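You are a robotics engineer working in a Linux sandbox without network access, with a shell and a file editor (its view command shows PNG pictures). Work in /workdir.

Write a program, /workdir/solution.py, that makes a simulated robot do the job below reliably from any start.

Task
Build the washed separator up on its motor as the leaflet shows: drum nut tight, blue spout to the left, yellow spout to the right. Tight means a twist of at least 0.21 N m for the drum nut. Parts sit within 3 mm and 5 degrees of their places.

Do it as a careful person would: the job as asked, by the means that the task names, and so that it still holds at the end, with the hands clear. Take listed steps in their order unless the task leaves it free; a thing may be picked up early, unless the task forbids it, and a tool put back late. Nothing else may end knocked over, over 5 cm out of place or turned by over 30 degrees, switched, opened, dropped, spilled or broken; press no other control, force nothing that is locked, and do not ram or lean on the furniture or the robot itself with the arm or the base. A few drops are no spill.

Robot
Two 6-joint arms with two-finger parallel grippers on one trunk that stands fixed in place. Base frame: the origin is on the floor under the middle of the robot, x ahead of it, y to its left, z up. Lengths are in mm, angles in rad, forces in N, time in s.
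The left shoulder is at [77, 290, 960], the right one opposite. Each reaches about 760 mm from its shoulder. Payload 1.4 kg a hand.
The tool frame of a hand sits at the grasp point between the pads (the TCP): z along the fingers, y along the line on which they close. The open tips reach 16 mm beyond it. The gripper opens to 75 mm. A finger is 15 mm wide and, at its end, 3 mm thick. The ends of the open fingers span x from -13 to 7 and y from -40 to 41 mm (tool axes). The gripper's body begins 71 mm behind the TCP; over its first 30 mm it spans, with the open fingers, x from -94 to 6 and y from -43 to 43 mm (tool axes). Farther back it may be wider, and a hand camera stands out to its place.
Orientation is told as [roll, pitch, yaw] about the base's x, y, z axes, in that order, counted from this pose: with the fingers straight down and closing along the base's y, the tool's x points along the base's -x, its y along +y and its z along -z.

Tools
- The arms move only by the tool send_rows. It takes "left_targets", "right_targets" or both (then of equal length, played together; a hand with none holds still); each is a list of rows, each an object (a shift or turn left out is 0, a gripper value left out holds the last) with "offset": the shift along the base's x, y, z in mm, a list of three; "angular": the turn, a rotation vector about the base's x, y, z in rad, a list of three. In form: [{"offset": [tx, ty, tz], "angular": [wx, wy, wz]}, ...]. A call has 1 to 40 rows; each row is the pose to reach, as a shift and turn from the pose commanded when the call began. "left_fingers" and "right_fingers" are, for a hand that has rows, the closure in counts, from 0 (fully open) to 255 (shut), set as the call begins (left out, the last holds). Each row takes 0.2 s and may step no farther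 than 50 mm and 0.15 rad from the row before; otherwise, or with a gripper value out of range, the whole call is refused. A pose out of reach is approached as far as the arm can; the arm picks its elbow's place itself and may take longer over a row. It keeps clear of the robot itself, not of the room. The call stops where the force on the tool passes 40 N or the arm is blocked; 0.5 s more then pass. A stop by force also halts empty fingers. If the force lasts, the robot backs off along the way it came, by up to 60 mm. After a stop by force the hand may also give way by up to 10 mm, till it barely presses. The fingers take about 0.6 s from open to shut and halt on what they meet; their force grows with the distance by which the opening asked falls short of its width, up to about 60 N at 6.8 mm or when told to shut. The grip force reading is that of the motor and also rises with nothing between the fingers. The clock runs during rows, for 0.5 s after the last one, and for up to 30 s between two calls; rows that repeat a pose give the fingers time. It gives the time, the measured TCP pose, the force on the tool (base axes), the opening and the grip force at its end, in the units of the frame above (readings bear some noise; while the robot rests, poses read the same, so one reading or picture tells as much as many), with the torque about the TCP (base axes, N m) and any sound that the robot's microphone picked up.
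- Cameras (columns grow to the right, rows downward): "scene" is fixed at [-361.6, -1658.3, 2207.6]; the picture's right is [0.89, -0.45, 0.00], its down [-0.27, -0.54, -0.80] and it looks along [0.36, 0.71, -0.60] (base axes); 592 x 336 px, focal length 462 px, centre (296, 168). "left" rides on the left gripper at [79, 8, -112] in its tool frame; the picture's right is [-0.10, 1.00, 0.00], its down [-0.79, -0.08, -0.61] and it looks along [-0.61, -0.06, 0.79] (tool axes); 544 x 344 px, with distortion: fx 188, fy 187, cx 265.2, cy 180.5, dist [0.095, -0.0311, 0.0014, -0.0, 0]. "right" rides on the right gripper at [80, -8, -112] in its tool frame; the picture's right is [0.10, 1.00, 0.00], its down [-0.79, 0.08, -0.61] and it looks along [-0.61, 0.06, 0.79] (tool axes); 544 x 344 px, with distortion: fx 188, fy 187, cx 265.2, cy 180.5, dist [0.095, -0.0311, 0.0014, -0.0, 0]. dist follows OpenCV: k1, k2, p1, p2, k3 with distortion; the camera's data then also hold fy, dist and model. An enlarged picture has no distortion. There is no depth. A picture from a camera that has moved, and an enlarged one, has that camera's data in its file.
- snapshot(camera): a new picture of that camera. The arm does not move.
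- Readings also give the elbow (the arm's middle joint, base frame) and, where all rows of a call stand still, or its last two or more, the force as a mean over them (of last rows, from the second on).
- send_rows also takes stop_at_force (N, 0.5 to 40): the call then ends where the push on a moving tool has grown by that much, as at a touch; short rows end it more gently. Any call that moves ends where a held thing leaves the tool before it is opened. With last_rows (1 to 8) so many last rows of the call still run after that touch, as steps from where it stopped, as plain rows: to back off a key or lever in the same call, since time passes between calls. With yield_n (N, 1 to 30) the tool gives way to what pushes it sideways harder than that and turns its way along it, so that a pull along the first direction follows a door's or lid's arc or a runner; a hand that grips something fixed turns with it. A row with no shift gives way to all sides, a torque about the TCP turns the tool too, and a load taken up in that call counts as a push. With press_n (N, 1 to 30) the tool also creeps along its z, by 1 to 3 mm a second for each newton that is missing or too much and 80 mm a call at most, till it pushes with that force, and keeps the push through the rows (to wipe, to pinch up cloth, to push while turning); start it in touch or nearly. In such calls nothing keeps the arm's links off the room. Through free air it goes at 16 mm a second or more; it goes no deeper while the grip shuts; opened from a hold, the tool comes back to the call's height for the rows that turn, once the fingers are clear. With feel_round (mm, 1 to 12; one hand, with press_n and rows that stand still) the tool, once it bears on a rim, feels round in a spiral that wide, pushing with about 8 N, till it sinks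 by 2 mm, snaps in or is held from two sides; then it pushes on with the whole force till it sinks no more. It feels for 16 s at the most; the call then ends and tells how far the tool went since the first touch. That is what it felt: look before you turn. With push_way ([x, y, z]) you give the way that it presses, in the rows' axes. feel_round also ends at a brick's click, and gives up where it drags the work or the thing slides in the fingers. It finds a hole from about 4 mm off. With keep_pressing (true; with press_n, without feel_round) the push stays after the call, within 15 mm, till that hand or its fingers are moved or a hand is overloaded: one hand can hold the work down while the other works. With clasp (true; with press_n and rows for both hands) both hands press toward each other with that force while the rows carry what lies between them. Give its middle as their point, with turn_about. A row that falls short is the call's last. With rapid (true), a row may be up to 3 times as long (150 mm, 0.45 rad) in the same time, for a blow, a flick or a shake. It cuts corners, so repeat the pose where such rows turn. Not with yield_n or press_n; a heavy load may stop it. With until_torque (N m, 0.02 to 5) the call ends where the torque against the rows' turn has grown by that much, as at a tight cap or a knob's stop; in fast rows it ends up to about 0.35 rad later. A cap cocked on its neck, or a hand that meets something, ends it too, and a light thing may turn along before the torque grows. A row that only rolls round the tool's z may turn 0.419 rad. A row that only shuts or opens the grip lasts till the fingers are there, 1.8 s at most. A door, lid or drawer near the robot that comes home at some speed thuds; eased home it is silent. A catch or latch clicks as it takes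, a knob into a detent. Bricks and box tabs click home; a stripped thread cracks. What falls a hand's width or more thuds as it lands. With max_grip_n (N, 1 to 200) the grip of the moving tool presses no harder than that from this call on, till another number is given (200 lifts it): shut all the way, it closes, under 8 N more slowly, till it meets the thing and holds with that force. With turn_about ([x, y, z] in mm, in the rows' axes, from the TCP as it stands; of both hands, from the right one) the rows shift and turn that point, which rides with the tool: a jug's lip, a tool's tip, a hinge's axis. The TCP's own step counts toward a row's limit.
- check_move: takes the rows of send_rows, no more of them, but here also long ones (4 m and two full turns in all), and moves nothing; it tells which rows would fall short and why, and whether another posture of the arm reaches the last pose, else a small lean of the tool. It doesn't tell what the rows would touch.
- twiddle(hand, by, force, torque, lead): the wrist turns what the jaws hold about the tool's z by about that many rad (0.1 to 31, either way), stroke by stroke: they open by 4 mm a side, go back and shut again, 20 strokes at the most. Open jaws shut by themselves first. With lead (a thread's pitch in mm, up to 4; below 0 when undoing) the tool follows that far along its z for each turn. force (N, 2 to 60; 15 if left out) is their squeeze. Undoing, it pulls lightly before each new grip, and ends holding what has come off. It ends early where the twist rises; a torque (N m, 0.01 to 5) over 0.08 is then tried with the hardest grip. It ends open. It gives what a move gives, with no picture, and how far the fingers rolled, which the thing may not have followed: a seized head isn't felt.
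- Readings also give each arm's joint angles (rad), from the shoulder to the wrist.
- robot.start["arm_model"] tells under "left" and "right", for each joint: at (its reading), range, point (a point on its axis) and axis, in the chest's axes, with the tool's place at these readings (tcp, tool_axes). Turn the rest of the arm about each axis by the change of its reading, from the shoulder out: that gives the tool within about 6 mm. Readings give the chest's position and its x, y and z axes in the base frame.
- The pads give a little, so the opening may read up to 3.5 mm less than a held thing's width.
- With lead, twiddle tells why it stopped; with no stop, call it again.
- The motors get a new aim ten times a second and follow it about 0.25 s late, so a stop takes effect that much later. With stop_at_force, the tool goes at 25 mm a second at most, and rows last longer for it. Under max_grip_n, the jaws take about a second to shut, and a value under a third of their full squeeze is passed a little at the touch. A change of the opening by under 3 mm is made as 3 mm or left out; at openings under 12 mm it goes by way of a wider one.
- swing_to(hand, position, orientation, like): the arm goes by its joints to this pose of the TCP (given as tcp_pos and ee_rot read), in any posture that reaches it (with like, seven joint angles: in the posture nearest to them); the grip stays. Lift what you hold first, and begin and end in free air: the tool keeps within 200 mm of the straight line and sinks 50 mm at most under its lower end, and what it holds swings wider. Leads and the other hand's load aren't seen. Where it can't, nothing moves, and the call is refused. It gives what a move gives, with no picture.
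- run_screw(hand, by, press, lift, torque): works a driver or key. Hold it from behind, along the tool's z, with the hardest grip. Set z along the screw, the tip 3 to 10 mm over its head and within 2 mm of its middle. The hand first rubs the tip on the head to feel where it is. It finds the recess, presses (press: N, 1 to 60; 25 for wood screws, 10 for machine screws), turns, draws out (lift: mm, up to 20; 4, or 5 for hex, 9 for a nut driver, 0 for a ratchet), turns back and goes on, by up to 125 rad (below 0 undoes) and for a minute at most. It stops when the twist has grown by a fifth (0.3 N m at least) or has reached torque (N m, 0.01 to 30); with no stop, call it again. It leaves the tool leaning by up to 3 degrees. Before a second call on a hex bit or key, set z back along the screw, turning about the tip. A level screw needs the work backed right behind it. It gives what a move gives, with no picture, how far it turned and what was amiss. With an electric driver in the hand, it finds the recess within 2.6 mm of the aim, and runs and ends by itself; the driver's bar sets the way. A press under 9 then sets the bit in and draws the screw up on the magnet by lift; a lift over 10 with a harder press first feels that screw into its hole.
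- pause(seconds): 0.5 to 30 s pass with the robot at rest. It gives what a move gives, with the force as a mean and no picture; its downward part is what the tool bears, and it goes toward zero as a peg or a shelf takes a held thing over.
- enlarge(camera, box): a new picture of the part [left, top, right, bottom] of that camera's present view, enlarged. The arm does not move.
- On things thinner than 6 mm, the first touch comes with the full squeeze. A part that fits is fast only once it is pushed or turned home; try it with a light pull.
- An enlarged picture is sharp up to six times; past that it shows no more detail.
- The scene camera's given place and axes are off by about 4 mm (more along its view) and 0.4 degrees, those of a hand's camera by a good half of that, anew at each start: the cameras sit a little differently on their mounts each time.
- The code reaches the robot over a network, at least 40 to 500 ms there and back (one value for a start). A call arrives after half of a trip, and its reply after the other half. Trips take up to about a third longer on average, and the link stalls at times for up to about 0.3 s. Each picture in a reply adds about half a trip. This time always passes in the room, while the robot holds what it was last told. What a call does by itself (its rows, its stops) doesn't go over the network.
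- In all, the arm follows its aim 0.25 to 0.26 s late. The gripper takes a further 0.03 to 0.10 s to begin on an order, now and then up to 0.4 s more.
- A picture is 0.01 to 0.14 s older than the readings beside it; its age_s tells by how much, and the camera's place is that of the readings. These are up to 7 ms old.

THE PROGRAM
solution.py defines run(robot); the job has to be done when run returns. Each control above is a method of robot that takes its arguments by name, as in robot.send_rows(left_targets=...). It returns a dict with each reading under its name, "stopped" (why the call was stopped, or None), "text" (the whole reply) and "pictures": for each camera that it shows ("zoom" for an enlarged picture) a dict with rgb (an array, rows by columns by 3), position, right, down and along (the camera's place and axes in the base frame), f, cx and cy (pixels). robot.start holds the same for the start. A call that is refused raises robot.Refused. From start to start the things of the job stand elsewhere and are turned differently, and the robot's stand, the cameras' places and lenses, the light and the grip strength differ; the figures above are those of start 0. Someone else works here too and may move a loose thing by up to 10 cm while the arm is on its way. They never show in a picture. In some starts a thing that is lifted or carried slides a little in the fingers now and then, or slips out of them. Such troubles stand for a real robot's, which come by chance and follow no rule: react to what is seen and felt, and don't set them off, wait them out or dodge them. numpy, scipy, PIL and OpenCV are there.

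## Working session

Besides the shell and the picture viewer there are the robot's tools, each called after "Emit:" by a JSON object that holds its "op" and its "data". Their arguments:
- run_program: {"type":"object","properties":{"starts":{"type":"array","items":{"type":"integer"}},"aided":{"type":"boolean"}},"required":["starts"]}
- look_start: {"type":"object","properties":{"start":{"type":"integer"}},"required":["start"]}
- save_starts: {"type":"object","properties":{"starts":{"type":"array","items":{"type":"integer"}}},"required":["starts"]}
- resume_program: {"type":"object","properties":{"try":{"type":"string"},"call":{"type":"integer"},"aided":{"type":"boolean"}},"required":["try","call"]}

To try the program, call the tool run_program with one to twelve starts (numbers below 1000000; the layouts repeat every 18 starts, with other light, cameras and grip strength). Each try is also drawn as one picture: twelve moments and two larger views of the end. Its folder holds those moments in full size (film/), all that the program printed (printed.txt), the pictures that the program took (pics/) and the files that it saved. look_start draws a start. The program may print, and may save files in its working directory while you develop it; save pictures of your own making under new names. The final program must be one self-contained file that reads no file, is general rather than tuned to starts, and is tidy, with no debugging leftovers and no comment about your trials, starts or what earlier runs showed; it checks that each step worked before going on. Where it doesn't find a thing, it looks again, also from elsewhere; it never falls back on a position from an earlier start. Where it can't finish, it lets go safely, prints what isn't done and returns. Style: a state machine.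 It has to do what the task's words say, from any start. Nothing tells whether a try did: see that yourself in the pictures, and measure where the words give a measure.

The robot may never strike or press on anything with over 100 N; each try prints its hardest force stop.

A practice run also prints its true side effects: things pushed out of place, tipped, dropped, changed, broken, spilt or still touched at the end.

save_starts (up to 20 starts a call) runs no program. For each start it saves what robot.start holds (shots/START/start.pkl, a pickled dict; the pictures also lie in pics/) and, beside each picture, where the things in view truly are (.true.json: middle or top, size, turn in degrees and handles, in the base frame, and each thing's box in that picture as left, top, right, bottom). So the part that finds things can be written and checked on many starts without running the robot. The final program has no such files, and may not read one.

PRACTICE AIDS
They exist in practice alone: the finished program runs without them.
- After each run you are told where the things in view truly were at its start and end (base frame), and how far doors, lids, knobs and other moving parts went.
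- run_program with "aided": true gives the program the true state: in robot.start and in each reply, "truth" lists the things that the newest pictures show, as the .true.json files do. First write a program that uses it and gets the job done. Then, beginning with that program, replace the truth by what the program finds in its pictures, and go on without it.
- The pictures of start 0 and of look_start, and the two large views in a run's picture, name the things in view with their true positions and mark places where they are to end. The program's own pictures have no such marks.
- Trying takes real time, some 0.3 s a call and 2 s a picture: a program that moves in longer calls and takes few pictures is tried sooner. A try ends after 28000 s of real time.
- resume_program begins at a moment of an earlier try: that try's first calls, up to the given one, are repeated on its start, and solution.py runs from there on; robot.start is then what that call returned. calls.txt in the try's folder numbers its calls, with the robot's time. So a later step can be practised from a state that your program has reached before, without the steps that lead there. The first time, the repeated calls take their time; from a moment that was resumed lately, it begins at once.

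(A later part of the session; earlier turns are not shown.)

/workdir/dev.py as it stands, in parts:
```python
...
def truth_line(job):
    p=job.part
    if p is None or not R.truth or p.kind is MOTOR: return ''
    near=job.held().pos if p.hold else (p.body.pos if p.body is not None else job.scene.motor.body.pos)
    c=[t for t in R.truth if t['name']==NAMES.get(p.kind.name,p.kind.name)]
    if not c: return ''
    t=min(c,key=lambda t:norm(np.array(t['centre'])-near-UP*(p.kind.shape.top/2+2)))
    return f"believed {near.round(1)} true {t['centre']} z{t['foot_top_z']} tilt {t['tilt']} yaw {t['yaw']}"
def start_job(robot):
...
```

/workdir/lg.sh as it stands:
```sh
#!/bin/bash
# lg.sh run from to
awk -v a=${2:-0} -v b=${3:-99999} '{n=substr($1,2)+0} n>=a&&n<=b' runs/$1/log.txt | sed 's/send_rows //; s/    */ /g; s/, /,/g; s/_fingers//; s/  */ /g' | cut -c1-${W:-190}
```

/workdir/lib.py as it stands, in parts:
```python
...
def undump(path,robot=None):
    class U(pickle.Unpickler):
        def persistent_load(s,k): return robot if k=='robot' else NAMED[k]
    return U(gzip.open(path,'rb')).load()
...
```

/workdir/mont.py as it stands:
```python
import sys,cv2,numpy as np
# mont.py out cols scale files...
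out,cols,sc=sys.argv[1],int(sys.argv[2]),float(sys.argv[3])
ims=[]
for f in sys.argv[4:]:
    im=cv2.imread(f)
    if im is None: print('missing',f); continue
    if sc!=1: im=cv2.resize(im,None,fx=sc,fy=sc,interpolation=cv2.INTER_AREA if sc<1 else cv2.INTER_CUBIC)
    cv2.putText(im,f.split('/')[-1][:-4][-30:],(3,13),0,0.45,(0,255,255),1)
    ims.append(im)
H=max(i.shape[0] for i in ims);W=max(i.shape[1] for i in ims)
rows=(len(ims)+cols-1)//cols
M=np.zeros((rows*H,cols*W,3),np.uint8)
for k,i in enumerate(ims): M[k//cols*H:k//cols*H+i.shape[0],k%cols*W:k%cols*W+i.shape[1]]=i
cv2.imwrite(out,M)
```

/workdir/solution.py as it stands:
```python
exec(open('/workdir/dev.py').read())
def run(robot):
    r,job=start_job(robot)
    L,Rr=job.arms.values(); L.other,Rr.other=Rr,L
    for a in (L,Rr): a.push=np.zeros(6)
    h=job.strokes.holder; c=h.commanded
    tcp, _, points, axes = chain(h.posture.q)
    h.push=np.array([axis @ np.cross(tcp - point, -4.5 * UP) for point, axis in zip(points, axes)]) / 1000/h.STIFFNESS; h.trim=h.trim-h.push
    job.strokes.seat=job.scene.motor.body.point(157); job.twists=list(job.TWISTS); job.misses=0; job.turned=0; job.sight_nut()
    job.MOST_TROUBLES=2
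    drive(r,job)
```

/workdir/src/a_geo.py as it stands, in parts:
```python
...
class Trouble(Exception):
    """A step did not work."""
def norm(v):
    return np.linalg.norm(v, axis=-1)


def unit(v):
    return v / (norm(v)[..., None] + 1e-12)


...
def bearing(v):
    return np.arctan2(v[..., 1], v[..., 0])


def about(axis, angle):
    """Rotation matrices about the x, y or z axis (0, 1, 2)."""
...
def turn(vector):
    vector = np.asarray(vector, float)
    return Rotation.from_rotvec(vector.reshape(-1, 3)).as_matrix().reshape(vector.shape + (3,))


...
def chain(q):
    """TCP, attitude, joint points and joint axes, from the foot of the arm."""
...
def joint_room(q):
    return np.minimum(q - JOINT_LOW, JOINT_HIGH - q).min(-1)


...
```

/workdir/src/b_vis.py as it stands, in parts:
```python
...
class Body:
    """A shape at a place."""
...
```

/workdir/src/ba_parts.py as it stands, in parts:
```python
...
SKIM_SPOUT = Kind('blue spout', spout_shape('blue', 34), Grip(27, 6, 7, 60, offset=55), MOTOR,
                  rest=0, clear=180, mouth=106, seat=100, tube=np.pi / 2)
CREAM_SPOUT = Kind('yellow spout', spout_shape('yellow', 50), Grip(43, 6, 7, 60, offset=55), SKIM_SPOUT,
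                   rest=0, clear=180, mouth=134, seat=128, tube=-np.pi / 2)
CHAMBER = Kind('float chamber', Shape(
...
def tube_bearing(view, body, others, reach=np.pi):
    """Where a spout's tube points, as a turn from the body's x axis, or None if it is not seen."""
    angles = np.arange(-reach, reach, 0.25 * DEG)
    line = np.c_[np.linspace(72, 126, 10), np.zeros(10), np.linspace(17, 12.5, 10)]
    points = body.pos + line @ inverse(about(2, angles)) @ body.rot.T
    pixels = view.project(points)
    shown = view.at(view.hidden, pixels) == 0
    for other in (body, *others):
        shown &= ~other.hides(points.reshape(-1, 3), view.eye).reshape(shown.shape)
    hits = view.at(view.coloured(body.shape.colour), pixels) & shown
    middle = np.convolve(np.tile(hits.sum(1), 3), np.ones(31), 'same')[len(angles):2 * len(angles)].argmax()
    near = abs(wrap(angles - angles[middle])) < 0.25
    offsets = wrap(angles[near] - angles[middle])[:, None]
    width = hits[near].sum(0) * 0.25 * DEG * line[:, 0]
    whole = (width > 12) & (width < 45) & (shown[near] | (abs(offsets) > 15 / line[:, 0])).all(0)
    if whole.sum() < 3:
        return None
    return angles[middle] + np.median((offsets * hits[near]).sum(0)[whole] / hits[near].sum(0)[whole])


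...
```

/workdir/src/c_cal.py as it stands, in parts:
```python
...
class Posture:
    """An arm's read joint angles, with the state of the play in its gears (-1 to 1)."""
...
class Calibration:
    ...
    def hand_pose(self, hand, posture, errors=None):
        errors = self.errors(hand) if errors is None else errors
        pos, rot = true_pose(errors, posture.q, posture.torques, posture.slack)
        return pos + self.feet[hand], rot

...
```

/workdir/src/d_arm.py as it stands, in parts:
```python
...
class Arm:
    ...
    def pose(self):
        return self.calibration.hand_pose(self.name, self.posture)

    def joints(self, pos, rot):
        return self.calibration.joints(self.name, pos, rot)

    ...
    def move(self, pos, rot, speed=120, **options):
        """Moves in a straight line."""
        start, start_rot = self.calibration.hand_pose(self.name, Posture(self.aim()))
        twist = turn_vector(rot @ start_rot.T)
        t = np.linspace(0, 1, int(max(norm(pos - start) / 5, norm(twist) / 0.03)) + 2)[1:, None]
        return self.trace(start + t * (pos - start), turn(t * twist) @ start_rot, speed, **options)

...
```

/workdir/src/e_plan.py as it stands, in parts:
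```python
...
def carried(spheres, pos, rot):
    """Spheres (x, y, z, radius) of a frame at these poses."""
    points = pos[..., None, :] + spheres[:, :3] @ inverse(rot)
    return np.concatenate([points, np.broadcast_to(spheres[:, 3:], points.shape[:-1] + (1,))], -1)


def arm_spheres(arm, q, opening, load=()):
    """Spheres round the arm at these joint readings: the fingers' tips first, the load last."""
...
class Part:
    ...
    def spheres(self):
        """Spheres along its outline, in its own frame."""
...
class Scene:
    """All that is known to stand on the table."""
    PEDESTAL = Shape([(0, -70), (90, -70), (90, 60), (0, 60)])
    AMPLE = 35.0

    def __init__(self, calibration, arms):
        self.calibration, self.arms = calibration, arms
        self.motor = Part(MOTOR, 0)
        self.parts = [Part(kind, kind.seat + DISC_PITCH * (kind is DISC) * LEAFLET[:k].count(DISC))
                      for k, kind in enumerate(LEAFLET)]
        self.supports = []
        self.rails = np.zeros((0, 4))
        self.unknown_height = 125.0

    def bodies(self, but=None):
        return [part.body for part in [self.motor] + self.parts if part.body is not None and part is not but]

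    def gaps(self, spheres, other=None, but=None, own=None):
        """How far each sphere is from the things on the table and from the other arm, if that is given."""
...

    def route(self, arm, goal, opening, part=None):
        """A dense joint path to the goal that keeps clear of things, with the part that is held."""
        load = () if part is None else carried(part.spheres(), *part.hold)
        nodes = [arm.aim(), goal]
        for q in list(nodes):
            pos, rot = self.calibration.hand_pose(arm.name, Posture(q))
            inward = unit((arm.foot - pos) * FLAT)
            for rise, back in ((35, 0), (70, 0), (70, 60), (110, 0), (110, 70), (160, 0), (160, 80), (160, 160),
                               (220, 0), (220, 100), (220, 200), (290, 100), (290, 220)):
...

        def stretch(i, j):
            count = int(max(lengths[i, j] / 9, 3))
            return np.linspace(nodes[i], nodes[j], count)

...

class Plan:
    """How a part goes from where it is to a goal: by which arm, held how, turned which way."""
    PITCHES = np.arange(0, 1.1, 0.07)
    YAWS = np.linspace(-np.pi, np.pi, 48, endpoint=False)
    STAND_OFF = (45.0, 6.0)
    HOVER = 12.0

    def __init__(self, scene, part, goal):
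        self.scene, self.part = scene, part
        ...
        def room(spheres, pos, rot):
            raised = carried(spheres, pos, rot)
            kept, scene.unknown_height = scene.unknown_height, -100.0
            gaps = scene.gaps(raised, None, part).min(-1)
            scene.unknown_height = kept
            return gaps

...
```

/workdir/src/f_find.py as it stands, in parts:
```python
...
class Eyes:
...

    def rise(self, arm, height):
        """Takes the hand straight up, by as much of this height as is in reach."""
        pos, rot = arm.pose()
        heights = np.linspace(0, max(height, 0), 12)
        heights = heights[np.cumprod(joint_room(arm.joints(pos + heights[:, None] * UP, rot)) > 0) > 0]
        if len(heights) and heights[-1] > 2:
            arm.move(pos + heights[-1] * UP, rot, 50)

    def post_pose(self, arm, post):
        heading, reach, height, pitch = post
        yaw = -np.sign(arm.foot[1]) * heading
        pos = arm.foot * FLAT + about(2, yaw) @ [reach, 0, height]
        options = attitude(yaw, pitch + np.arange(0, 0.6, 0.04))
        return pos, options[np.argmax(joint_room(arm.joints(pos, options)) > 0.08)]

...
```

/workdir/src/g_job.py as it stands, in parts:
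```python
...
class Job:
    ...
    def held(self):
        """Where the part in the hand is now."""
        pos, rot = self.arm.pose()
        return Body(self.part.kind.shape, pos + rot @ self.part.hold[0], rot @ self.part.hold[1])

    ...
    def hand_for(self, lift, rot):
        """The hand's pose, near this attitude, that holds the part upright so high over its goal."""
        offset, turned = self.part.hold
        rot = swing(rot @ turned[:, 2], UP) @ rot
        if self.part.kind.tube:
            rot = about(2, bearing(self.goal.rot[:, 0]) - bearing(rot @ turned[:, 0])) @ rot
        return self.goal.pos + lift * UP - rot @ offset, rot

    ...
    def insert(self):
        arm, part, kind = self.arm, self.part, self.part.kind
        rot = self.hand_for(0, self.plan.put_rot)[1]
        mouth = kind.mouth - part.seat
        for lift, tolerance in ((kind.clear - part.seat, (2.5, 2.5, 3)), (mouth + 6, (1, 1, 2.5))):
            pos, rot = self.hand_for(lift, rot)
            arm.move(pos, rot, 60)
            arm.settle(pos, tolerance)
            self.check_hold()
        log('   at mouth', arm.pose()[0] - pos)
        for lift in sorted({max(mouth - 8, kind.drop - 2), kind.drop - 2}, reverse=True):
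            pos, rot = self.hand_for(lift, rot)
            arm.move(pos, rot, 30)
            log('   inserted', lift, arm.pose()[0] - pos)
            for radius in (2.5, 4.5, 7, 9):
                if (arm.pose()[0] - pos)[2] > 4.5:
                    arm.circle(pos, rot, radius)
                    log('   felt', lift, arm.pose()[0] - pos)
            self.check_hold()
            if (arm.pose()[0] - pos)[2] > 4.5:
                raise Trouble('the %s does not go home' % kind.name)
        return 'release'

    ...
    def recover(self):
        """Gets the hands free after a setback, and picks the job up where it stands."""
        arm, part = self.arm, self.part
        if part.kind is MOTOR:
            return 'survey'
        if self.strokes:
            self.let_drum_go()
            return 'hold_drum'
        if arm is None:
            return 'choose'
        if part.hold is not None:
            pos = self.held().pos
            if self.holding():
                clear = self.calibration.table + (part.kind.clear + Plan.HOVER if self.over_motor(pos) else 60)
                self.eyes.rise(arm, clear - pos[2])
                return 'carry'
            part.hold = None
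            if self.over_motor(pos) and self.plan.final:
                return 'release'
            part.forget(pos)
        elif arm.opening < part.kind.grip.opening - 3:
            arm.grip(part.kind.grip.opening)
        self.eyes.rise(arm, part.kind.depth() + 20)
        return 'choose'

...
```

View /workdir/v/a.png

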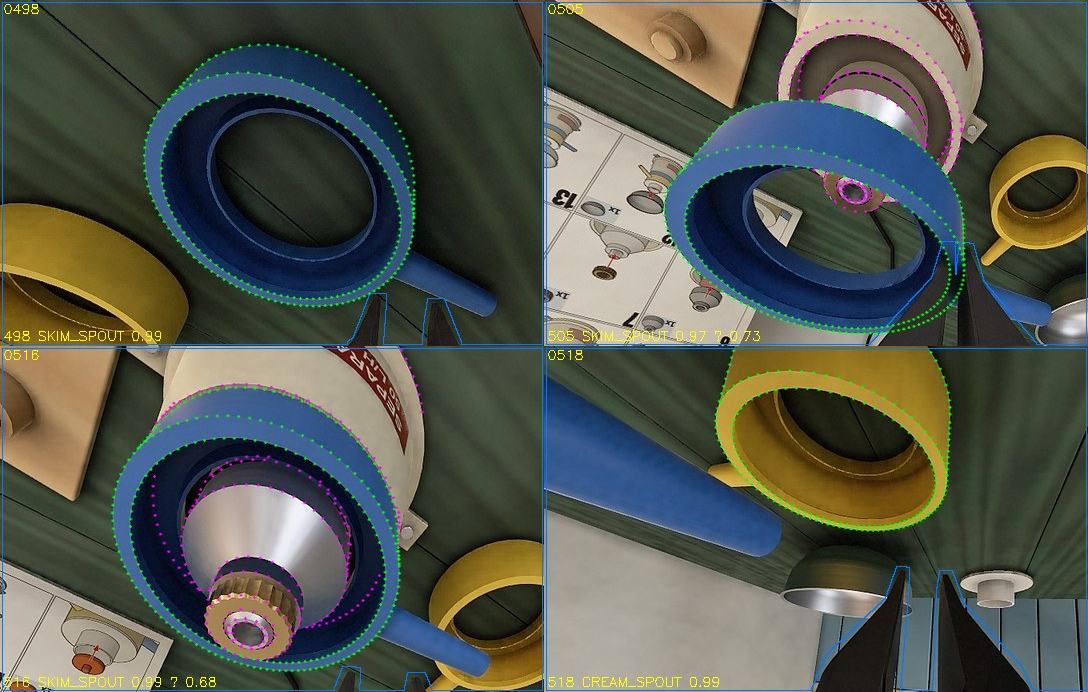

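```bash
cd /workdir && python3 - <<'E'
import re
p='src/e_plan.py'; s=open(p).read()
a=s.index('    def route(self, arm, goal'); b=s.index('        def stretch(i, j):')
s=s[:a]+'''    def waypoints(self, arm, q):
        """Joint readings for the hand over and round the place that it has at q."""
        pos, rot = self.calibration.hand_pose(arm.name, Posture(q))
        inward = unit((arm.foot - pos) * FLAT)
        shifts = [rise * UP + back * inward for rise, back in self.LIFTS]
        shifts += [rise * UP + aside * way for rise, aside in self.DODGES
                   for way in about(2, np.arange(8) * np.pi / 4) @ inward]
        tilts = turn(np.outer([0, 0.15, 0.3, 0.45], np.cross(UP, inward))) @ rot
        options = arm.joints(pos + np.array(shifts)[:, None], tilts)
        return [row[room > 0.05][0] for row, room in zip(options, joint_room(options)) if room.max() > 0.05]

    def clearances(self, arm, path, opening, part=None):
        """The least gap at each of the joint readings, with the part that is held."""
        load = () if part is None else carried(part.spheres(), *part.hold)
        return self.gaps(arm_spheres(arm, path, opening, load), arm.other).min(-1)

    def route(self, arm, goal, opening, part=None):
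        """A dense joint path to the goal that keeps clear of things, with the part that is held."""
        nodes = np.array([arm.aim(), goal] + self.waypoints(arm, arm.aim()) + self.waypoints(arm, goal))
        at_nodes = self.clearances(arm, nodes, opening, part)
        places = np.stack([chain(nodes)[0], chain(nodes)[2][4]], 1)
        lengths = np.maximum(norm(places[:, None] - places).max(-1), 150 * abs(nodes[:, None] - nodes).max(-1))

        def stretch(i, j):
            return np.linspace(nodes[i], nodes[j], int(max(lengths[i, j] / 9, 3)))

        def wanted(path):
            from_ends = norm(chain(path)[0][:, None] - places[:2, 0])
            return np.minimum(margin, (at_nodes[:2] - 2.5 + 0.012 * margin * from_ends).min(1))

        for margin in (22, 14, 8):
            costs, checked = np.where(at_nodes < wanted(nodes), np.inf, lengths + 25), set()
            while len(checked) < self.MOST_LEGS:
                total, before = dijkstra(costs, indices=0, return_predecessors=True)
                if not np.isfinite(total[1]):
                    break
                way = [1]
                while way[0] != 0:
                    way.insert(0, before[way[0]])
                legs = list(zip(way, way[1:]))
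                for leg in [leg for leg in legs if leg not in checked]:
                    path = stretch(*leg)
                    checked.add(leg)
                    if (self.clearances(arm, path, opening, part) < wanted(path)).any():
                        costs[leg] = np.inf
                        break
                else:
                    return np.vstack([stretch(*leg) for leg in legs])
        raise Trouble('there is no clear way')


'''+s[s.index('class Plan:'):]
s=s.replace('''    AMPLE = 35.0

''','''    AMPLE = 35.0
    # Waypoints round either end of a route: so far up, and so far back or to any side.
    LIFTS = ((35, 0), (70, 0), (70, 60), (110, 0), (110, 70), (160, 0), (160, 80), (160, 160), (220, 0), (220, 100),
             (220, 200), (290, 100), (290, 220))
    DODGES = ((5, 60), (110, 75))
    MOST_LEGS = 400

''')
open(p,'w').write(s)
p='src/f_find.py'; s=open(p).read()
a=s.index('    def rise(self'); b=s.index('    def post_pose')
s=s[:a]+'''    def rise(self, arm, height, part=None):
        """Takes the hand straight up, by as much of this height as is in reach and clear."""
        pos, rot = arm.pose()
        heights = np.linspace(0, max(height, 0), 25)
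        path = arm.joints(pos + heights[:, None] * UP, rot)
        gaps = self.scene.clearances(arm, path, arm.opening, part)
        heights = heights[np.cumprod((joint_room(path) > 0) & (gaps > min(gaps[0] - 4, 12))) > 0]
        if len(heights) and heights[-1] > 2:
            arm.move(pos + heights[-1] * UP, rot, 50)

'''+s[b:]
open(p,'w').write(s)
p='src/g_job.py'; s=open(p).read()
s=s.replace("self.eyes.rise(arm, clear - pos[2])","self.eyes.rise(arm, clear - pos[2], part)")
open(p,'w').write(s)
E
ls runs/027_start4/s | tail -8; cat > t3.py <<'E'
exec(open('/workdir/lib.py').read())
job=undump(sorted(glob.glob('runs/027_start4/s/0527_carry*'))[0])
print('motor turn',bearing(job.scene.motor.body.rot[:,0])/DEG)
k=job.part.kind
t=time.time(); pos,rot=job.hand_for(k.clear+12-job.part.seat,job.plan.put_rot)
path=job.scene.route(job.arm,job.arm.joints(pos,rot),5,job.part); print(time.time()-t)
print(np.c_[chain(path)[0]+job.arm.foot,job.scene.clearances(job.arm,path,5,job.part)][::4])
for n in (498,500,505,516,518,520):
    v,fits=undump(f'runs/027_start4/v/{n:04d}.pkl'); f,g,_,o=fits[0]
    b=Body(f.shape,f.pos,f.rot); a=tube_bearing(v,b,o,0.5); print(n,bearing(f.rot[:,0])/DEG,a and (a+bearing(f.rot[:,0]))/DEG)
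E
python3 t3.py; python3 -c "
import json,glob
for s in range(18):
    for f in glob.glob(f'/workdir/shots/{s}/pics/*scene*.true.json'):
        T=json.load(open(f)); T=T if isinstance(T,list) else T.get('things',T)
        print(s,[ (t['name'],t['yaw']) for t in T if 'motor' in t['name'] or 'separ' in t['name']], set(t['name'] for t in T) if s==0 else '')
" | head -5
```

```text
0516_approach_spout.pkl
0516_choose_spout.pkl
0520_grasp_spout.pkl
0527_carry_spout.pkl
0527_recover_spout.pkl
0528_None_spout.pkl
0528_carry_spout.pkl
0528_give_up_spout.pkl
motor turn -2.0
0.8876931667327881
[[ 496.46    5.56  808.37   23.26]
 [ 505.78   53.45  813.72   27.34]
 [ 510.41   62.67  833.37   26.85]
 [ 515.4    55.46  870.7    29.36]
 [ 516.94   46.05  908.44   35.  ]
 [ 514.89   34.58  946.11   35.  ]
 [ 509.17   21.24  983.26   35.  ]
 [ 499.73    6.25 1019.42   35.  ]
 [ 503.11  -11.48 1019.87   35.  ]
 [ 514.9   -38.23 1005.64   35.  ]
 [ 526.42  -64.02  994.31   35.  ]
 [ 538.44  -89.35  985.54   31.03]
 [ 551.3  -114.99  979.43   25.08]
 [ 564.86 -141.64  976.42   29.99]]
498 105.68743481654066 105.16454505999954
500 105.10199374074273 None
505 88.80517740228535 None
516 88.00006083834602 91.4771710818049
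518 12.643978361422553 None
520 12.643815665058728 None
0 [] {'skim milk spout', 'float chamber', 'cone disc', 'drum cover', 'rubber ring', 'float', 'dividing disc', 'drum base', 'cream spout', 'milk bowl', 'milk plug'}
1 [] 
2 [] 
3 [] 
4 [] 
```

```bash
cd /workdir && sed -i 's/job.MOST_TROUBLES=2/job.MOST_TROUBLES=3/' solution.py && python3 - <<'E'
p='src/ba_parts.py'; s=open(p).read()
s=s.replace("line = np.c_[np.linspace(72, 126, 10), np.zeros(10), np.linspace(17, 12.5, 10)]","line = np.linspace([72, 0, 17], [129, 0, 12.2], 20)")
s=s.replace("rest=0, clear=180, mouth=106, seat=100, tube","rest=0, clear=180, mouth=105, seat=99, tube")
s=s.replace("rest=0, clear=180, mouth=134, seat=128, tube","rest=0, clear=180, mouth=133, seat=127, tube")
open(p,'w').write(s)
p='src/g_job.py'; s=open(p).read()
s=s.replace("for radius in (2.5, 4.5, 7, 9):","for radius in (3, 5.5, 8, 10):")
open(p,'w').write(s)
E
```

```text
(no output)
```

Emit:
{"op": "resume_program", "data": {"try": "023_start4", "call": 470, "aided": true}}

```text
start 4: the program ran to its end; ended at 1017 s after 160 calls; force stops 0; side effects: gs bowl is still touched; picture: runs/028_start4/film.png
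truly, at the start (base frame, mm): drum base middle [396.0, -190.0, 771.0], turned -134.0 degrees; rubber ring middle [591.0, -606.0, 752.0], turned -95.0 degrees; cone disc middle [527.0, -335.0, 758.0], turned -95.0 degrees; cone disc middle [519.0, -422.0, 758.0], turned -95.0 degrees; cone disc middle [511.0, -510.0, 758.0], turned -95.0 degrees; cone disc middle [504.0, -597.0, 758.0], turned -95.0 degrees; cone disc middle [615.0, -342.0, 758.0], turned -95.0 degrees; cone disc middle [607.0, -430.0, 758.0], turned -95.0 degrees; dividing disc middle [599.0, -518.0, 763.0], turned -95.0 degrees; drum cover middle [360.0, -301.0, 754.0], turned 171.0 degrees; skim milk spout middle [376.0, 63.0, 747.0], turned 106.0 degrees; cream spout middle [587.0, -5.0, 755.0], turned 13.0 degrees; float chamber middle [454.0, 316.0, 751.0], turned -12.0 degrees; float middle [340.0, -683.0, 741.0], turned 143.0 degrees; milk bowl middle [644.0, 191.0, 769.0], turned -81.0 degrees; milk plug middle [404.0, -429.0, 780.0], turned -122.0 degrees
truly, at the end (base frame, mm): drum cover middle [544.0, -199.0, 863.0], turned -173.0 degrees; skim milk spout middle [547.0, -162.0, 846.0], turned 89.0 degrees; cream spout middle [544.0, -240.0, 882.0], turned -94.0 degrees; float chamber middle [547.0, -200.0, 922.0], turned -80.0 degrees; float middle [545.0, -201.0, 922.0], turned -149.0 degrees; milk bowl middle [433.0, 59.0, 801.0], turned -132.0 degrees; milk plug middle [404.0, -429.0, 780.0], turned -122.0 degrees; drum nut middle [545.0, -200.0, 893.0], turned 7.0 degrees; plug stand middle [404.0, -429.0, 742.0], turned -122.0 degrees; drying board middle [559.0, -470.0, 750.0], turned -95.0 degrees
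Trouble in state align: the milk bowl is not to be seen in the hand
Trouble in state align: the milk bowl is not to be seen in the hand
Trouble in state align: the milk bowl is not to be seen in the hand
ended in None milk bowl 630 calls
```

```bash
cd /workdir && W=200 ./lg.sh 028_start4 503 640 | grep -v '\] [lr] [0-9]* ->' | sed 's/believed/bel/' | cut -c1-170; ls runs/028_start4/v | tail -30 | tr '\n' ' '
```

```text
[505 825s] r 1 {'max_grip_n': 60,'right': 255} -> [344.2,69.2,770.7] F [0.2,0.1,-0.1] M [-0.03,0.0,0.02] open 5.4 54.2 
[506 827s] == carry blue spout bel [387.8 26.8 756.7] true [376.0,65.0,775.0] z[756.0,793.0] tilt 1 yaw 106.0
[507 830s] == align blue spout bel [ 544. -200.7 927.1] true [544.0,-162.0,945.0] z[926.0,964.0] tilt 1 yaw 90.0
[508 830s] fit SKIM_SPOUT sup 0.97 col 0.86 n 286 at [ 544.5 -201.5 928.3] d [ 0. -0.8 1. ] tilt [-0.5 0.6] sd [0.15 0.07 0.12]
[508 830s] tube None
[508 830s] fit STACK sup 0.78 col 0.68 n 248 at [ 545.4 -200.2 728.9] d [ 0.7 0.1 -1.1] tilt [-0.1 0.2] sd [0.41 0.32 0.35]
[508 830s] == insert blue spout bel [ 544.5 -201.5 928.3] true [544.0,-162.0,945.0] z[926.0,964.0] tilt 1 yaw 90.0
[517 842s] at mouth [ 0.92 0.62 -0.26]
[518 844s] inserted -2.0 [-0.23 -0.22 2.54]
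[518 844s] == release blue spout bel [ 545.3 -199.7 828.1] true [546.0,-160.0,846.0] z[828.0,864.0] tilt 1 yaw 89.0
[519 845s] r 1 {'right': 187} -> [517.6,-151.4,865.4] F [-0.5,-0.6,0.0] M [0.0,0.01,0.01] open 20.4 0.1 
[520 847s] == check blue spout bel [ 545.3 -199.9 827.9] true [546.0,-160.0,846.0] z[829.0,863.0] tilt 0 yaw 89.0
[521 847s] fit SKIM_SPOUT sup 0.98 col 0.93 n 347 at [ 546.1 -199.6 828.3] d [0.9 0.3 0.4] tilt [-0. -0.1] sd [0.12 0.05 0.11]
[521 847s] fit STACK sup 0.64 col 0.73 n 398 at [ 544.7 -199.5 729.8] d [-0. 0.7 -0.2] tilt [-0.2 -0.2] sd [0.29 0.22 0.19]
[521 847s] sits blue spout [ 1.67 0.37 -0.49] 0.1 1.2
[521 847s] == choose blue spout bel [ 544.7 -200.2 829. ] true [546.0,-160.0,846.0] z[829.0,863.0] tilt 0 yaw 89.0
[521 847s] plan yellow spout right 1 (73,40) (-32,40) 2.3 
[521 847s] == approach yellow spout bel [549.5 -13.8 730.1] true [587.0,-5.0,755.0] z[730.0,780.0] tilt 0 yaw 13.0
[522 851s] r 11 {'right': 187} -> [502.3,2.7,848.6] F [1.4,0.3,-0.5] M [0.0,0.04,0.0] open 20.4 0.1 
[524 851s] fit CREAM_SPOUT sup 0.99 col 1.00 n 312 at [549.4 -13. 730.2] d [-0.1 0.8 0.1] tilt [ 0.2 -0.1] sd [0.11 0.14 0.1 ]
[526 853s] fit CREAM_SPOUT sup 0.97 col 1.00 n 340 at [548.9 -13.4 729.4] d [-0.5 -0.4 -0.7] tilt [0.3 0. ] sd [0.1 0.09 0.07]
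[526 853s] == grasp yellow spout bel [548.9 -13.4 729.4] true [587.0,-5.0,755.0] z[730.0,780.0] tilt 0 yaw 13.0
[532 861s] r 1 {'max_grip_n': 60,'right': 255} -> [494.0,6.2,781.8] F [0.0,0.3,-0.5] M [0.03,0.0,0.01] open 5.4 54.0 
[533 863s] == carry yellow spout bel [549. -14. 756.8] true [584.0,-9.0,782.0] z[757.0,808.0] tilt 1 yaw 10.0
[534 869s] == align yellow spout bel [ 541.8 -199.3 924. ] true [537.0,-233.0,950.0] z[924.0,976.0] tilt 1 yaw -94.0
[535 869s] fit CREAM_SPOUT sup 0.91 col 0.76 n 314 at [ 539.6 -195.4 924.8] d [-2.2 4. 0.4] tilt [ 1.2 -0. ] sd [0.06 0.12 0.05]
[535 869s] tube None
[535 869s] fit STACK sup 0.60 col 0.31 n 302 at [ 546.1 -200.6 729.6] d [ 1.4 -0.3 -0.5] tilt [-0.2 -0. ] sd [0.58 0.45 0.15]
[535 869s] == insert yellow spout bel [ 539.6 -195.4 924.8] true [537.0,-233.0,950.0] z[924.0,976.0] tilt 1 yaw -94.0
[541 878s] at mouth [-1.26 0.19 -1.76]
[542 880s] inserted -2.0 [0.36 0.65 4.7 ]
[543 883s] felt -2.0 [ 1.6 -0.27 1.73]
[543 883s] == release yellow spout bel [ 547.2 -201.4 856.8] true [544.0,-240.0,882.0] z[856.0,908.0] tilt 1 yaw -94.0
[544 884s] r 1 {'right': 187} -> [573.4,-150.7,910.3] F [-0.7,-0.3,-1.2] M [0.02,0.02,-0.02] open 20.4 0.0 
[545 886s] == check yellow spout bel [ 545.6 -200.6 856.6] true [544.0,-240.0,882.0] z[857.0,907.0] tilt 0 yaw -94.0
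[546 886s] fit CREAM_SPOUT sup 0.98 col 0.96 n 390 at [ 547.1 -202.8 856.7] d [ 1.6 -2.2 0.1] tilt [-0. 0.] sd [0.06 0.08 0.05]
[546 886s] fit STACK sup 0.62 col 0.00 n 268 at [ 546.3 -203.3 728.5] d [ 1.7 -3. -1.6] tilt [ 0. -0.] sd [0.63 0.76 0.15]
[546 886s] sits yellow spout [0.79 0.5 1.22] 0.0 None
[546 886s] == choose yellow spout bel [ 544.6 -200.3 857.1] true [544.0,-240.0,882.0] z[857.0,907.0] tilt 0 yaw -94.0
[546 886s] plan float chamber left 0 (0,0) (-38,0) 0.0 VIA [410. 40. 730.19]
[546 886s] == approach float chamber bel [455.9 316.3 730.2] true [454.0,316.0,751.0] z[730.0,773.0] tilt 0 yaw -12.0
[548 894s] l 9 {'left': 0} -> [455.6,315.5,836.1] F [-2.2,0.4,1.0] M [0.04,-0.02,0.02] open 75.0 0.1 
[549 894s] fit CHAMBER sup 0.95 col 1.00 n 393 at [451.3 316.5 729.4] d [-4.6 0.2 -0.8] tilt [ 0.6 -0.2] sd [0.06 0.04 0.11]
[551 896s] fit CHAMBER sup 0.89 col 1.00 n 396 at [451.8 316.5 729.4] d [0.5 0. 0. ] tilt [ 0.5 -0.2] sd [0.06 0.04 0.09]
[551 896s] == grasp float chamber bel [451.8 316.5 729.4] true [454.0,316.0,751.0] z[730.0,773.0] tilt 0 yaw -12.0
[557 904s] l 1 {'max_grip_n': 60,'left': 255} -> [453.2,315.8,771.0] F [-1.0,0.1,0.3] M [0.03,0.03,0.01] open 57.3 53.9 
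[558 906s] == carry float chamber bel [452.3 316.9 755.6] true [454.0,317.0,778.0] z[756.0,800.0] tilt 0 yaw -11.0
[559 909s] == align float chamber bel [406.9 38.5 768.3] true [408.0,38.0,788.0] z[766.0,811.0] tilt 1 yaw -49.0
[560 909s] fit CHAMBER sup 0.91 col 0.96 n 285 at [407. 38.2 768.8] d [0.5 0.3 0.6] tilt [ 0.9 -0.6] sd [0.05 0.05 0.08]
[560 909s] tube None
[560 909s] == set_down float chamber bel [407. 38.2 768.8] true [408.0,38.0,788.0] z[766.0,811.0] tilt 1 yaw -49.0
[562 913s] == release float chamber bel [409. 36. 732.6] true [410.0,37.0,752.0] z[730.0,774.0] tilt 1 yaw -49.0
[563 914s] l 1 {'left': 0} -> [411.5,37.8,772.8] F [-1.1,0.5,0.1] M [0.04,-0.01,-0.01] open 75.0 0.1 
[564 916s] == check float chamber bel [410. 40. 730.2] true [409.0,37.0,751.0] z[730.0,773.0] tilt 0 yaw -49.0
[565 916s] fit CHAMBER sup 0.91 col 1.00 n 406 at [408. 35.8 732.5] d [-2. -4.2 2.3] tilt [0.3 0.2] sd [0.05 0.05 0.09]
[565 916s] == choose float chamber bel [408. 35.8 732.5] true [409.0,37.0,751.0] z[730.0,773.0] tilt 0 yaw -49.0
[565 916s] plan float chamber right 0 (45,24) (15,24) 1.0 
[565 916s] == approach float chamber bel [408. 35.8 730.2] true [409.0,37.0,751.0] z[730.0,773.0] tilt 0 yaw -49.0
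[567 924s] r 18 {'right': 0} -> [411.8,41.1,849.6] F [-1.6,-0.4,0.4] M [-0.02,0.02,0.0] open 74.7 0.0 
[568 924s] fit CHAMBER sup 0.96 col 1.00 n 389 at [409.4 36. 729.8] d [ 1.4 0.1 -0.4] tilt [ 0.1 -0.1] sd [0.05 0.06 0.09]
[570 927s] fit CHAMBER sup 0.93 col 1.00 n 379 at [409.3 35.1 729.9] d [-0. -0.9 0.1] tilt [ 0.1 -0.1] sd [0.06 0.06 0.07]
[570 927s] == grasp float chamber bel [409.3 35.1 729.9] true [409.0,37.0,751.0] z[730.0,773.0] tilt 0 yaw -49.0
[575 934s] r 1 {'max_grip_n': 60,'right': 255} -> [407.8,41.8,772.8] F [0.6,-0.9,-0.2] M [0.04,-0.01,0.0] open 57.6 54.4 
[576 936s] == carry float chamber bel [409. 34.9 754.8] true [410.0,35.0,776.0] z[754.0,798.0] tilt 0 yaw -49.0
[577 940s] == align float chamber bel [ 543.4 -199.1 923.5] true [544.0,-199.0,945.0] z[922.0,967.0] tilt 1 yaw -80.0
[578 940s] fit CHAMBER sup 0.86 col 1.00 n 294 at [ 543.2 -199. 923.8] d [-0.4 -0.1 -0.3] tilt [0.7 0.4] sd [0.09 0.06 0.06]
[578 940s] tube None
[578 940s] fit STACK sup 0.83 col 0.09 n 174 at [ 545.9 -200.3 729.8] d [ 2.3 -0.7 -0.4] tilt [ 0.1 -0.1] sd [0.43 0.32 0.44]
[578 940s] == insert float chamber bel [ 543.2 -199. 923.8] true [544.0,-199.0,945.0] z[922.0,967.0] tilt 1 yaw -80.0
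[583 946s] at mouth [-0.41 -0.37 -1.58]
[584 948s] inserted -2.0 [ 0.22 -0.36 2.49]
[584 948s] == release float chamber bel [ 546.2 -201. 902.3] true [548.0,-200.0,924.0] z[902.0,946.0] tilt 1 yaw -80.0
[585 949s] r 1 {'right': 0} -> [545.8,-200.2,943.5] F [-0.3,0.3,-0.7] M [-0.01,0.02,0.0] open 74.7 0.2 
[586 951s] == check float chamber bel [ 546.3 -200.5 901.8] true [547.0,-200.0,922.0] z[900.0,943.0] tilt 0 yaw -80.0
[587 951s] fit CHAMBER sup 0.84 col 1.00 n 375 at [ 546.6 -200.4 900.4] d [ 0.4 0.2 -1.4] tilt [-0. -0.1] sd [0.09 0.05 0.08]
[587 951s] fit STACK sup 0.73 col 0.00 n 173 at [ 544.6 -200.6 731. ] d [ 0.9 -1. 0.9] tilt [ 0.5 -0.2] sd [0.32 0.28 0.52]
[587 951s] sits float chamber [ 0.7 0.71 -2.64] 0.1 None
[587 951s] == choose float chamber bel [ 543.6 -199.6 902.2] true [547.0,-200.0,922.0] z[900.0,943.0] tilt 0 yaw -80.0
[587 951s] plan float right 0 (-53,24) (15,24) 1.0 
[587 951s] == approach float bel [ 339. -683.5 730.2] true [340.0,-683.0,741.0] z[730.0,752.0] tilt 0 yaw 143.0
[588 956s] r 19 {'right': 173} -> [331.7,-688.5,822.8] F [0.4,-0.1,-1.1] M [0.02,-0.01,0.02] open 24.6 0.0 
[589 956s] fit FLOAT sup 0.78 col 1.00 n 195 at [ 339.4 -683.9 730.1] d [ 0.4 -0.4 -0.1] tilt [ 0.8 -0.6] sd [0.13 0.14 0.21]
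[591 958s] fit FLOAT sup 0.76 col 1.00 n 212 at [ 339.2 -683.8 729.9] d [-0.2 0.1 -0.2] tilt [0.6 0.2] sd [0.11 0.12 0.14]
[591 958s] == grasp float bel [ 339.2 -683.8 729.9] true [340.0,-683.0,741.0] z[730.0,752.0] tilt 0 yaw 143.0
[597 967s] r 1 {'max_grip_n': 25,'right': 255} -> [333.6,-685.5,763.5] F [-0.2,0.6,-0.6] M [0.02,-0.02,0.0] open 10.5 26.8 
[598 968s] == carry float bel [ 342.9 -683. 756.4] true [344.0,-682.0,767.0] z[756.0,778.0] tilt 0 yaw 143.0
[599 973s] == align float bel [ 543.9 -195.2 965.6] true [543.0,-195.0,978.0] z[966.0,989.0] tilt 0 yaw -150.0
[600 973s] fit FLOAT sup 0.85 col 1.00 n 98 at [ 543.9 -194.2 966.1] d [-0.3 0.9 0.3] tilt [-1.2 0.6] sd [0.4 0.18 0.38]
[600 973s] tube None
[600 973s] fit STACK sup 0.77 col 0.74 n 347 at [ 546.7 -200.9 728.2] d [ 3.1 -1.2 -2. ] tilt [-0. 0.2] sd [0.29 0.24 0.15]
[600 973s] == insert float bel [ 543.9 -194.2 966.1] true [543.0,-195.0,978.0] z[966.0,989.0] tilt 0 yaw -150.0
[605 980s] at mouth [ 0.18 -0.53 -0.58]
[606 981s] inserted 26.0 [ 1.02 -0.05 -0.58]
[607 983s] inserted 4 [-0.73 0.17 -0.96]
[607 983s] == release float bel [ 545.8 -200. 912.2] true [546.0,-201.0,924.0] z[912.0,935.0] tilt 1 yaw -149.0
[608 984s] r 1 {'right': 173} -> [545.2,-199.3,942.9] F [1.0,0.5,-0.1] M [0.0,0.02,0.01] open 24.6 0.0 
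[609 986s] == check float bel [ 546.6 -200.2 909.2] true [545.0,-201.0,922.0] z[911.0,933.0] tilt 0 yaw -149.0
[610 986s] fit FLOAT sup 0.76 col 0.91 n 14 at [ 545.8 -200.1 909.3] d [-0.8 0. 0.1] tilt [-1. -0.3] sd [5.17 2.02 3.84]
[610 986s] fit STACK sup 0.75 col 0.67 n 439 at [ 546.9 -200.7 728.4] d [ 3.3 -1.1 -1.8] tilt [-0.1 0.1] sd [0.23 0.22 0.09]
[610 986s] sits float [-0.91 0.3 -0.05] 1.0 None
[610 986s] == choose float bel [ 543.7 -199.6 911.2] true [545.0,-201.0,922.0] z[911.0,933.0] tilt 0 yaw -149.0
[610 986s] plan milk bowl left 1 (22,28) (-30,28) 1.3 VIA [430. 60. 730.18]
[610 986s] == approach milk bowl bel [642.5 189.5 730.2] true [644.0,191.0,769.0] z[730.0,808.0] tilt 0 yaw -81.0
[612 995s] l 12 {'left': 177} -> [608.9,260.6,873.7] F [-1.9,0.4,-0.3] M [0.0,0.0,-0.02] open 22.5 0.2 
[613 995s] fit BOWL sup 0.77 col 1.00 n 324 at [642.2 190.3 729.4] d [-0.3 0.7 -0.7] tilt [ 0.1 -0.3] sd [0.15 0.09 0.09]
[615 998s] fit BOWL sup 0.71 col 1.00 n 301 at [642.1 190.8 729.2] d [-0. 0.5 -0.3] tilt [ 0.1 -0.2] sd [0.13 0.1 0.08]
[615 998s] == grasp milk bowl bel [642.1 190.8 729.2] true [644.0,191.0,769.0] z[730.0,808.0] tilt 0 yaw -81.0
[621 1005s] l 1 {'max_grip_n': 60,'left': 255} -> [613.5,258.1,811.4] F [-0.6,-0.4,1.7] M [-0.22,-0.06,-0.04] open 2.4 54.3 
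[622 1007s] == carry milk bowl bel [627.4 197.7 735.1] true [633.0,199.0,774.0] z[718.0,830.0] tilt 9 yaw -80.0
[623 1010s] == align milk bowl bel [430.6 61. 763.7] true [435.0,58.0,803.0] z[752.0,855.0] tilt 7 yaw -133.0
[624 1010s] fit BOWL sup 0.33 col 0.59 n 270 at [434.3 64. 762.6] d [ 4.3 3.2 -0.6] tilt [ 0.1 -2.1] sd [0.13 0.37 0.21]
[624 1010s] TROUBLE the milk bowl is not to be seen in the hand
[624 1010s] == recover milk bowl bel [429.9 60.7 763.2] true [435.0,58.0,803.0] z[752.0,855.0] tilt 7 yaw -133.0
[625 1012s] == carry milk bowl bel [430. 62.9 786.9] true [436.0,60.0,826.0] z[772.0,880.0] tilt 8 yaw -133.0
[626 1014s] == align milk bowl bel [428.4 60.8 760.8] true [434.0,59.0,800.0] z[749.0,852.0] tilt 7 yaw -132.0
[627 1014s] fit BOWL sup 0.34 col 0.47 n 260 at [431.2 63.8 758.7] d [ 2.9 2.1 -1.5] tilt [-0.5 -1.6] sd [0.12 0.36 0.21]
[627 1014s] TROUBLE the milk bowl is not to be seen in the hand
[627 1014s] == recover milk bowl bel [428.3 61.6 760.1] true [434.0,59.0,800.0] z[749.0,852.0] tilt 7 yaw -132.0
[628 1016s] == carry milk bowl bel [426.2 63.5 786.6] true [433.0,61.0,826.0] z[772.0,879.0] tilt 7 yaw -132.0
[629 1017s] == align milk bowl bel [427.7 61.3 762.4] true [433.0,59.0,802.0] z[751.0,853.0] tilt 7 yaw -132.0
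[630 1017s] fit BOWL sup 0.34 col 0.48 n 255 at [430.4 63.9 759.7] d [ 3.1 2.4 -1.2] tilt [-0.5 -1.7] sd [0.12 0.37 0.21]
[630 1017s] TROUBLE the milk bowl is not to be seen in the hand
[630 1017s] == give_up milk bowl bel [427.4 61.5 760.9] true [433.0,59.0,801.0] z[750.0,853.0] tilt 7 yaw -132.0
0560.jpg 0560.pkl 0565.jpg 0565.pkl 0568.jpg 0568.pkl 0570.jpg 0570.pkl 0578.jpg 0578.pkl 0587.jpg 0587.pkl 0589.jpg 0589.pkl 0591.jpg 0591.pkl 0600.jpg 0600.pkl 0610.jpg 0610.pkl 0613.jpg 0613.pkl 0615.jpg 0615.pkl 0624.jpg 0624.pkl 0627.jpg 0627.pkl 0630.jpg 0630.pkl 
```

View /workdir/runs/028_start4/film.png

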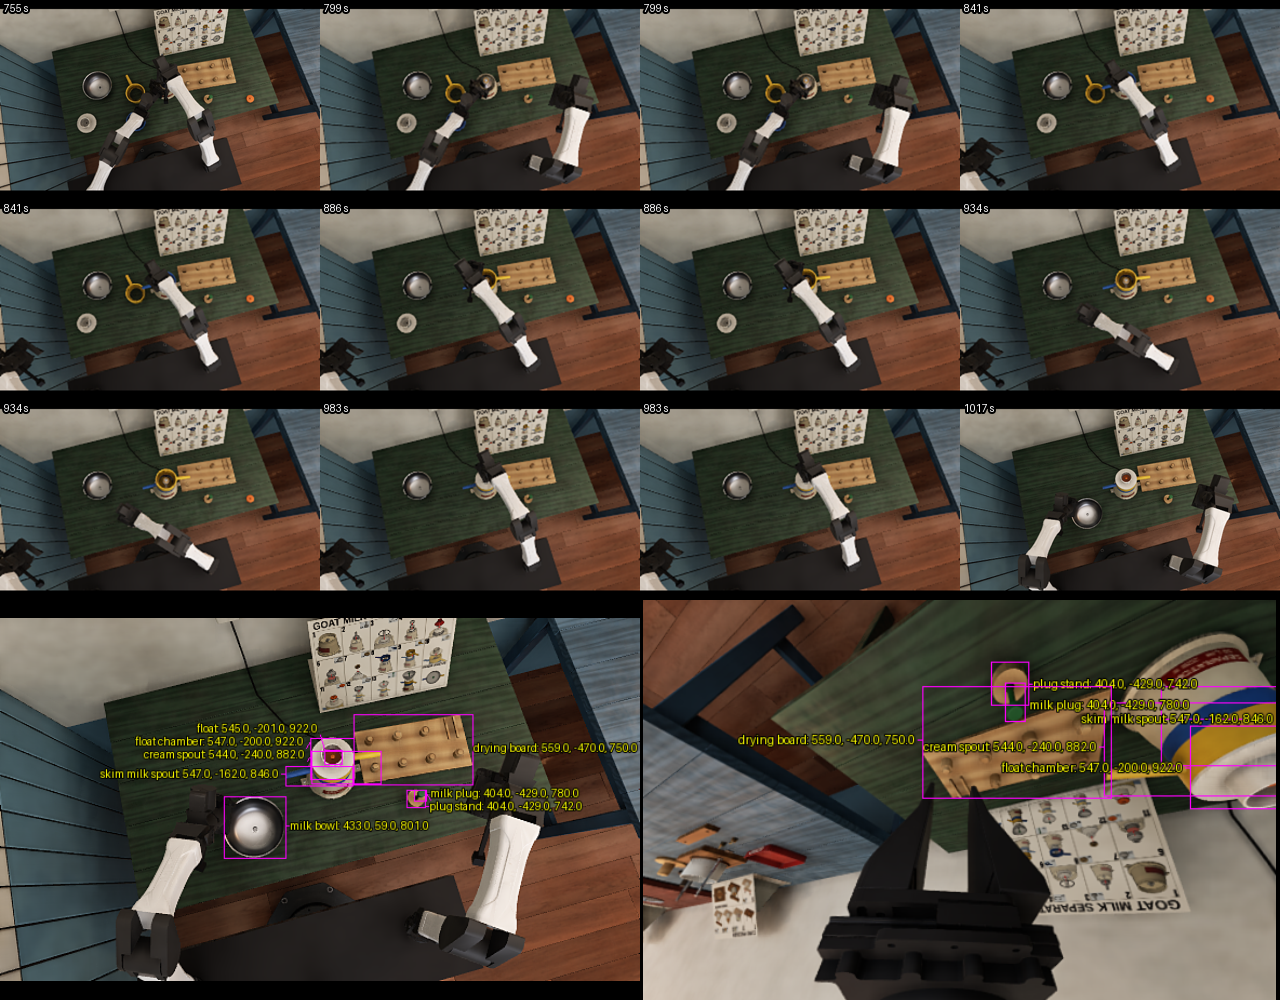

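```bash
cd /workdir && python3 mont.py v/a.png 3 0.9 runs/028_start4/v/{0535,0546,0578,0587,0600,0610,0613,0615,0624}.jpg
```

```text
(no output)
```

```bash
cd /workdir && W=200 ./lg.sh 028_start4 613 624; ls pics v | head -60 | tr '\n' ' '
```

```text
[613 995s] fit BOWL sup 0.77 col 1.00 n 324 at [642.2 190.3 729.4] d [-0.3 0.7 -0.7] tilt [ 0.1 -0.3] sd [0.15 0.09 0.09]
[614 998s] l 5 -> [610.3,262.0,834.4] F [1.3,0.1,0.0] M [-0.01,0.04,0.03] open 22.5 0.1 
[615 998s] fit BOWL sup 0.71 col 1.00 n 301 at [642.1 190.8 729.2] d [-0. 0.5 -0.3] tilt [ 0.1 -0.2] sd [0.13 0.1 0.08]
[615 998s] == grasp milk bowl believed [642.1 190.8 729.2] true [644.0,191.0,769.0] z[730.0,808.0] tilt 0 yaw -81.0
[616 1000s] l 5 -> [608.5,260.9,811.3] F [0.0,-0.1,-0.1] M [-0.01,0.0,-0.04] open 22.5 0.0 
[617 1001s] l 2 -> [608.2,261.6,803.1] F [-0.1,0.1,0.0] M [0.01,0.0,0.0] open 22.5 0.0 
[618 1002s] l 2 -> [608.2,261.8,803.1] F [-0.2,-0.6,0.3] M [-0.01,-0.01,0.05] open 22.5 0.1 
[619 1003s] l 2 -> [608.2,261.8,803.1] F [-0.2,0.9,0.3] M [-0.01,0.04,-0.02] open 22.5 0.0 
[620 1004s] l 2 -> [608.6,261.9,803.6] F [-0.3,-0.1,-0.5] M [0.01,0.01,0.0] open 22.5 0.1 
[621 1005s] l 1 {'max_grip_n': 60,'left': 255} -> [613.5,258.1,811.4] F [-0.6,-0.4,1.7] M [-0.22,-0.06,-0.04] open 2.4 54.3 
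[622 1007s] l 5 -> [602.7,262.6,821.1] F [-0.7,-0.1,-2.0] M [0.12,0.07,-0.02] open 2.4 54.0 
[622 1007s] == carry milk bowl believed [627.4 197.7 735.1] true [633.0,199.0,774.0] z[718.0,830.0] tilt 9 yaw -80.0
[623 1010s] l 12 -> [470.3,124.9,845.5] F [1.0,0.1,-1.2] M [0.07,0.0,0.0] open 2.4 53.8 
[623 1010s] == align milk bowl believed [430.6 61. 763.7] true [435.0,58.0,803.0] z[752.0,855.0] tilt 7 yaw -133.0
[624 1010s] fit BOWL sup 0.33 col 0.59 n 270 at [434.3 64. 762.6] d [ 4.3 3.2 -0.6] tilt [ 0.1 -2.1] sd [0.13 0.37 0.21]
[624 1010s] TROUBLE the milk bowl is not to be seen in the hand
[624 1010s] == recover milk bowl believed [429.9 60.7 763.2] true [435.0,58.0,803.0] z[752.0,855.0] tilt 7 yaw -133.0
pics:  v: a.png all_left0.png all_left1.png all_right0.png all_right1.png all_scene0.png all_scene1.png b.png c.png cal35.pkl cal35.png cal5.pkl cal5.png cal7.pkl cal7.png cal8.pkl cal8.png errs.pkl layouts.pkl 
```

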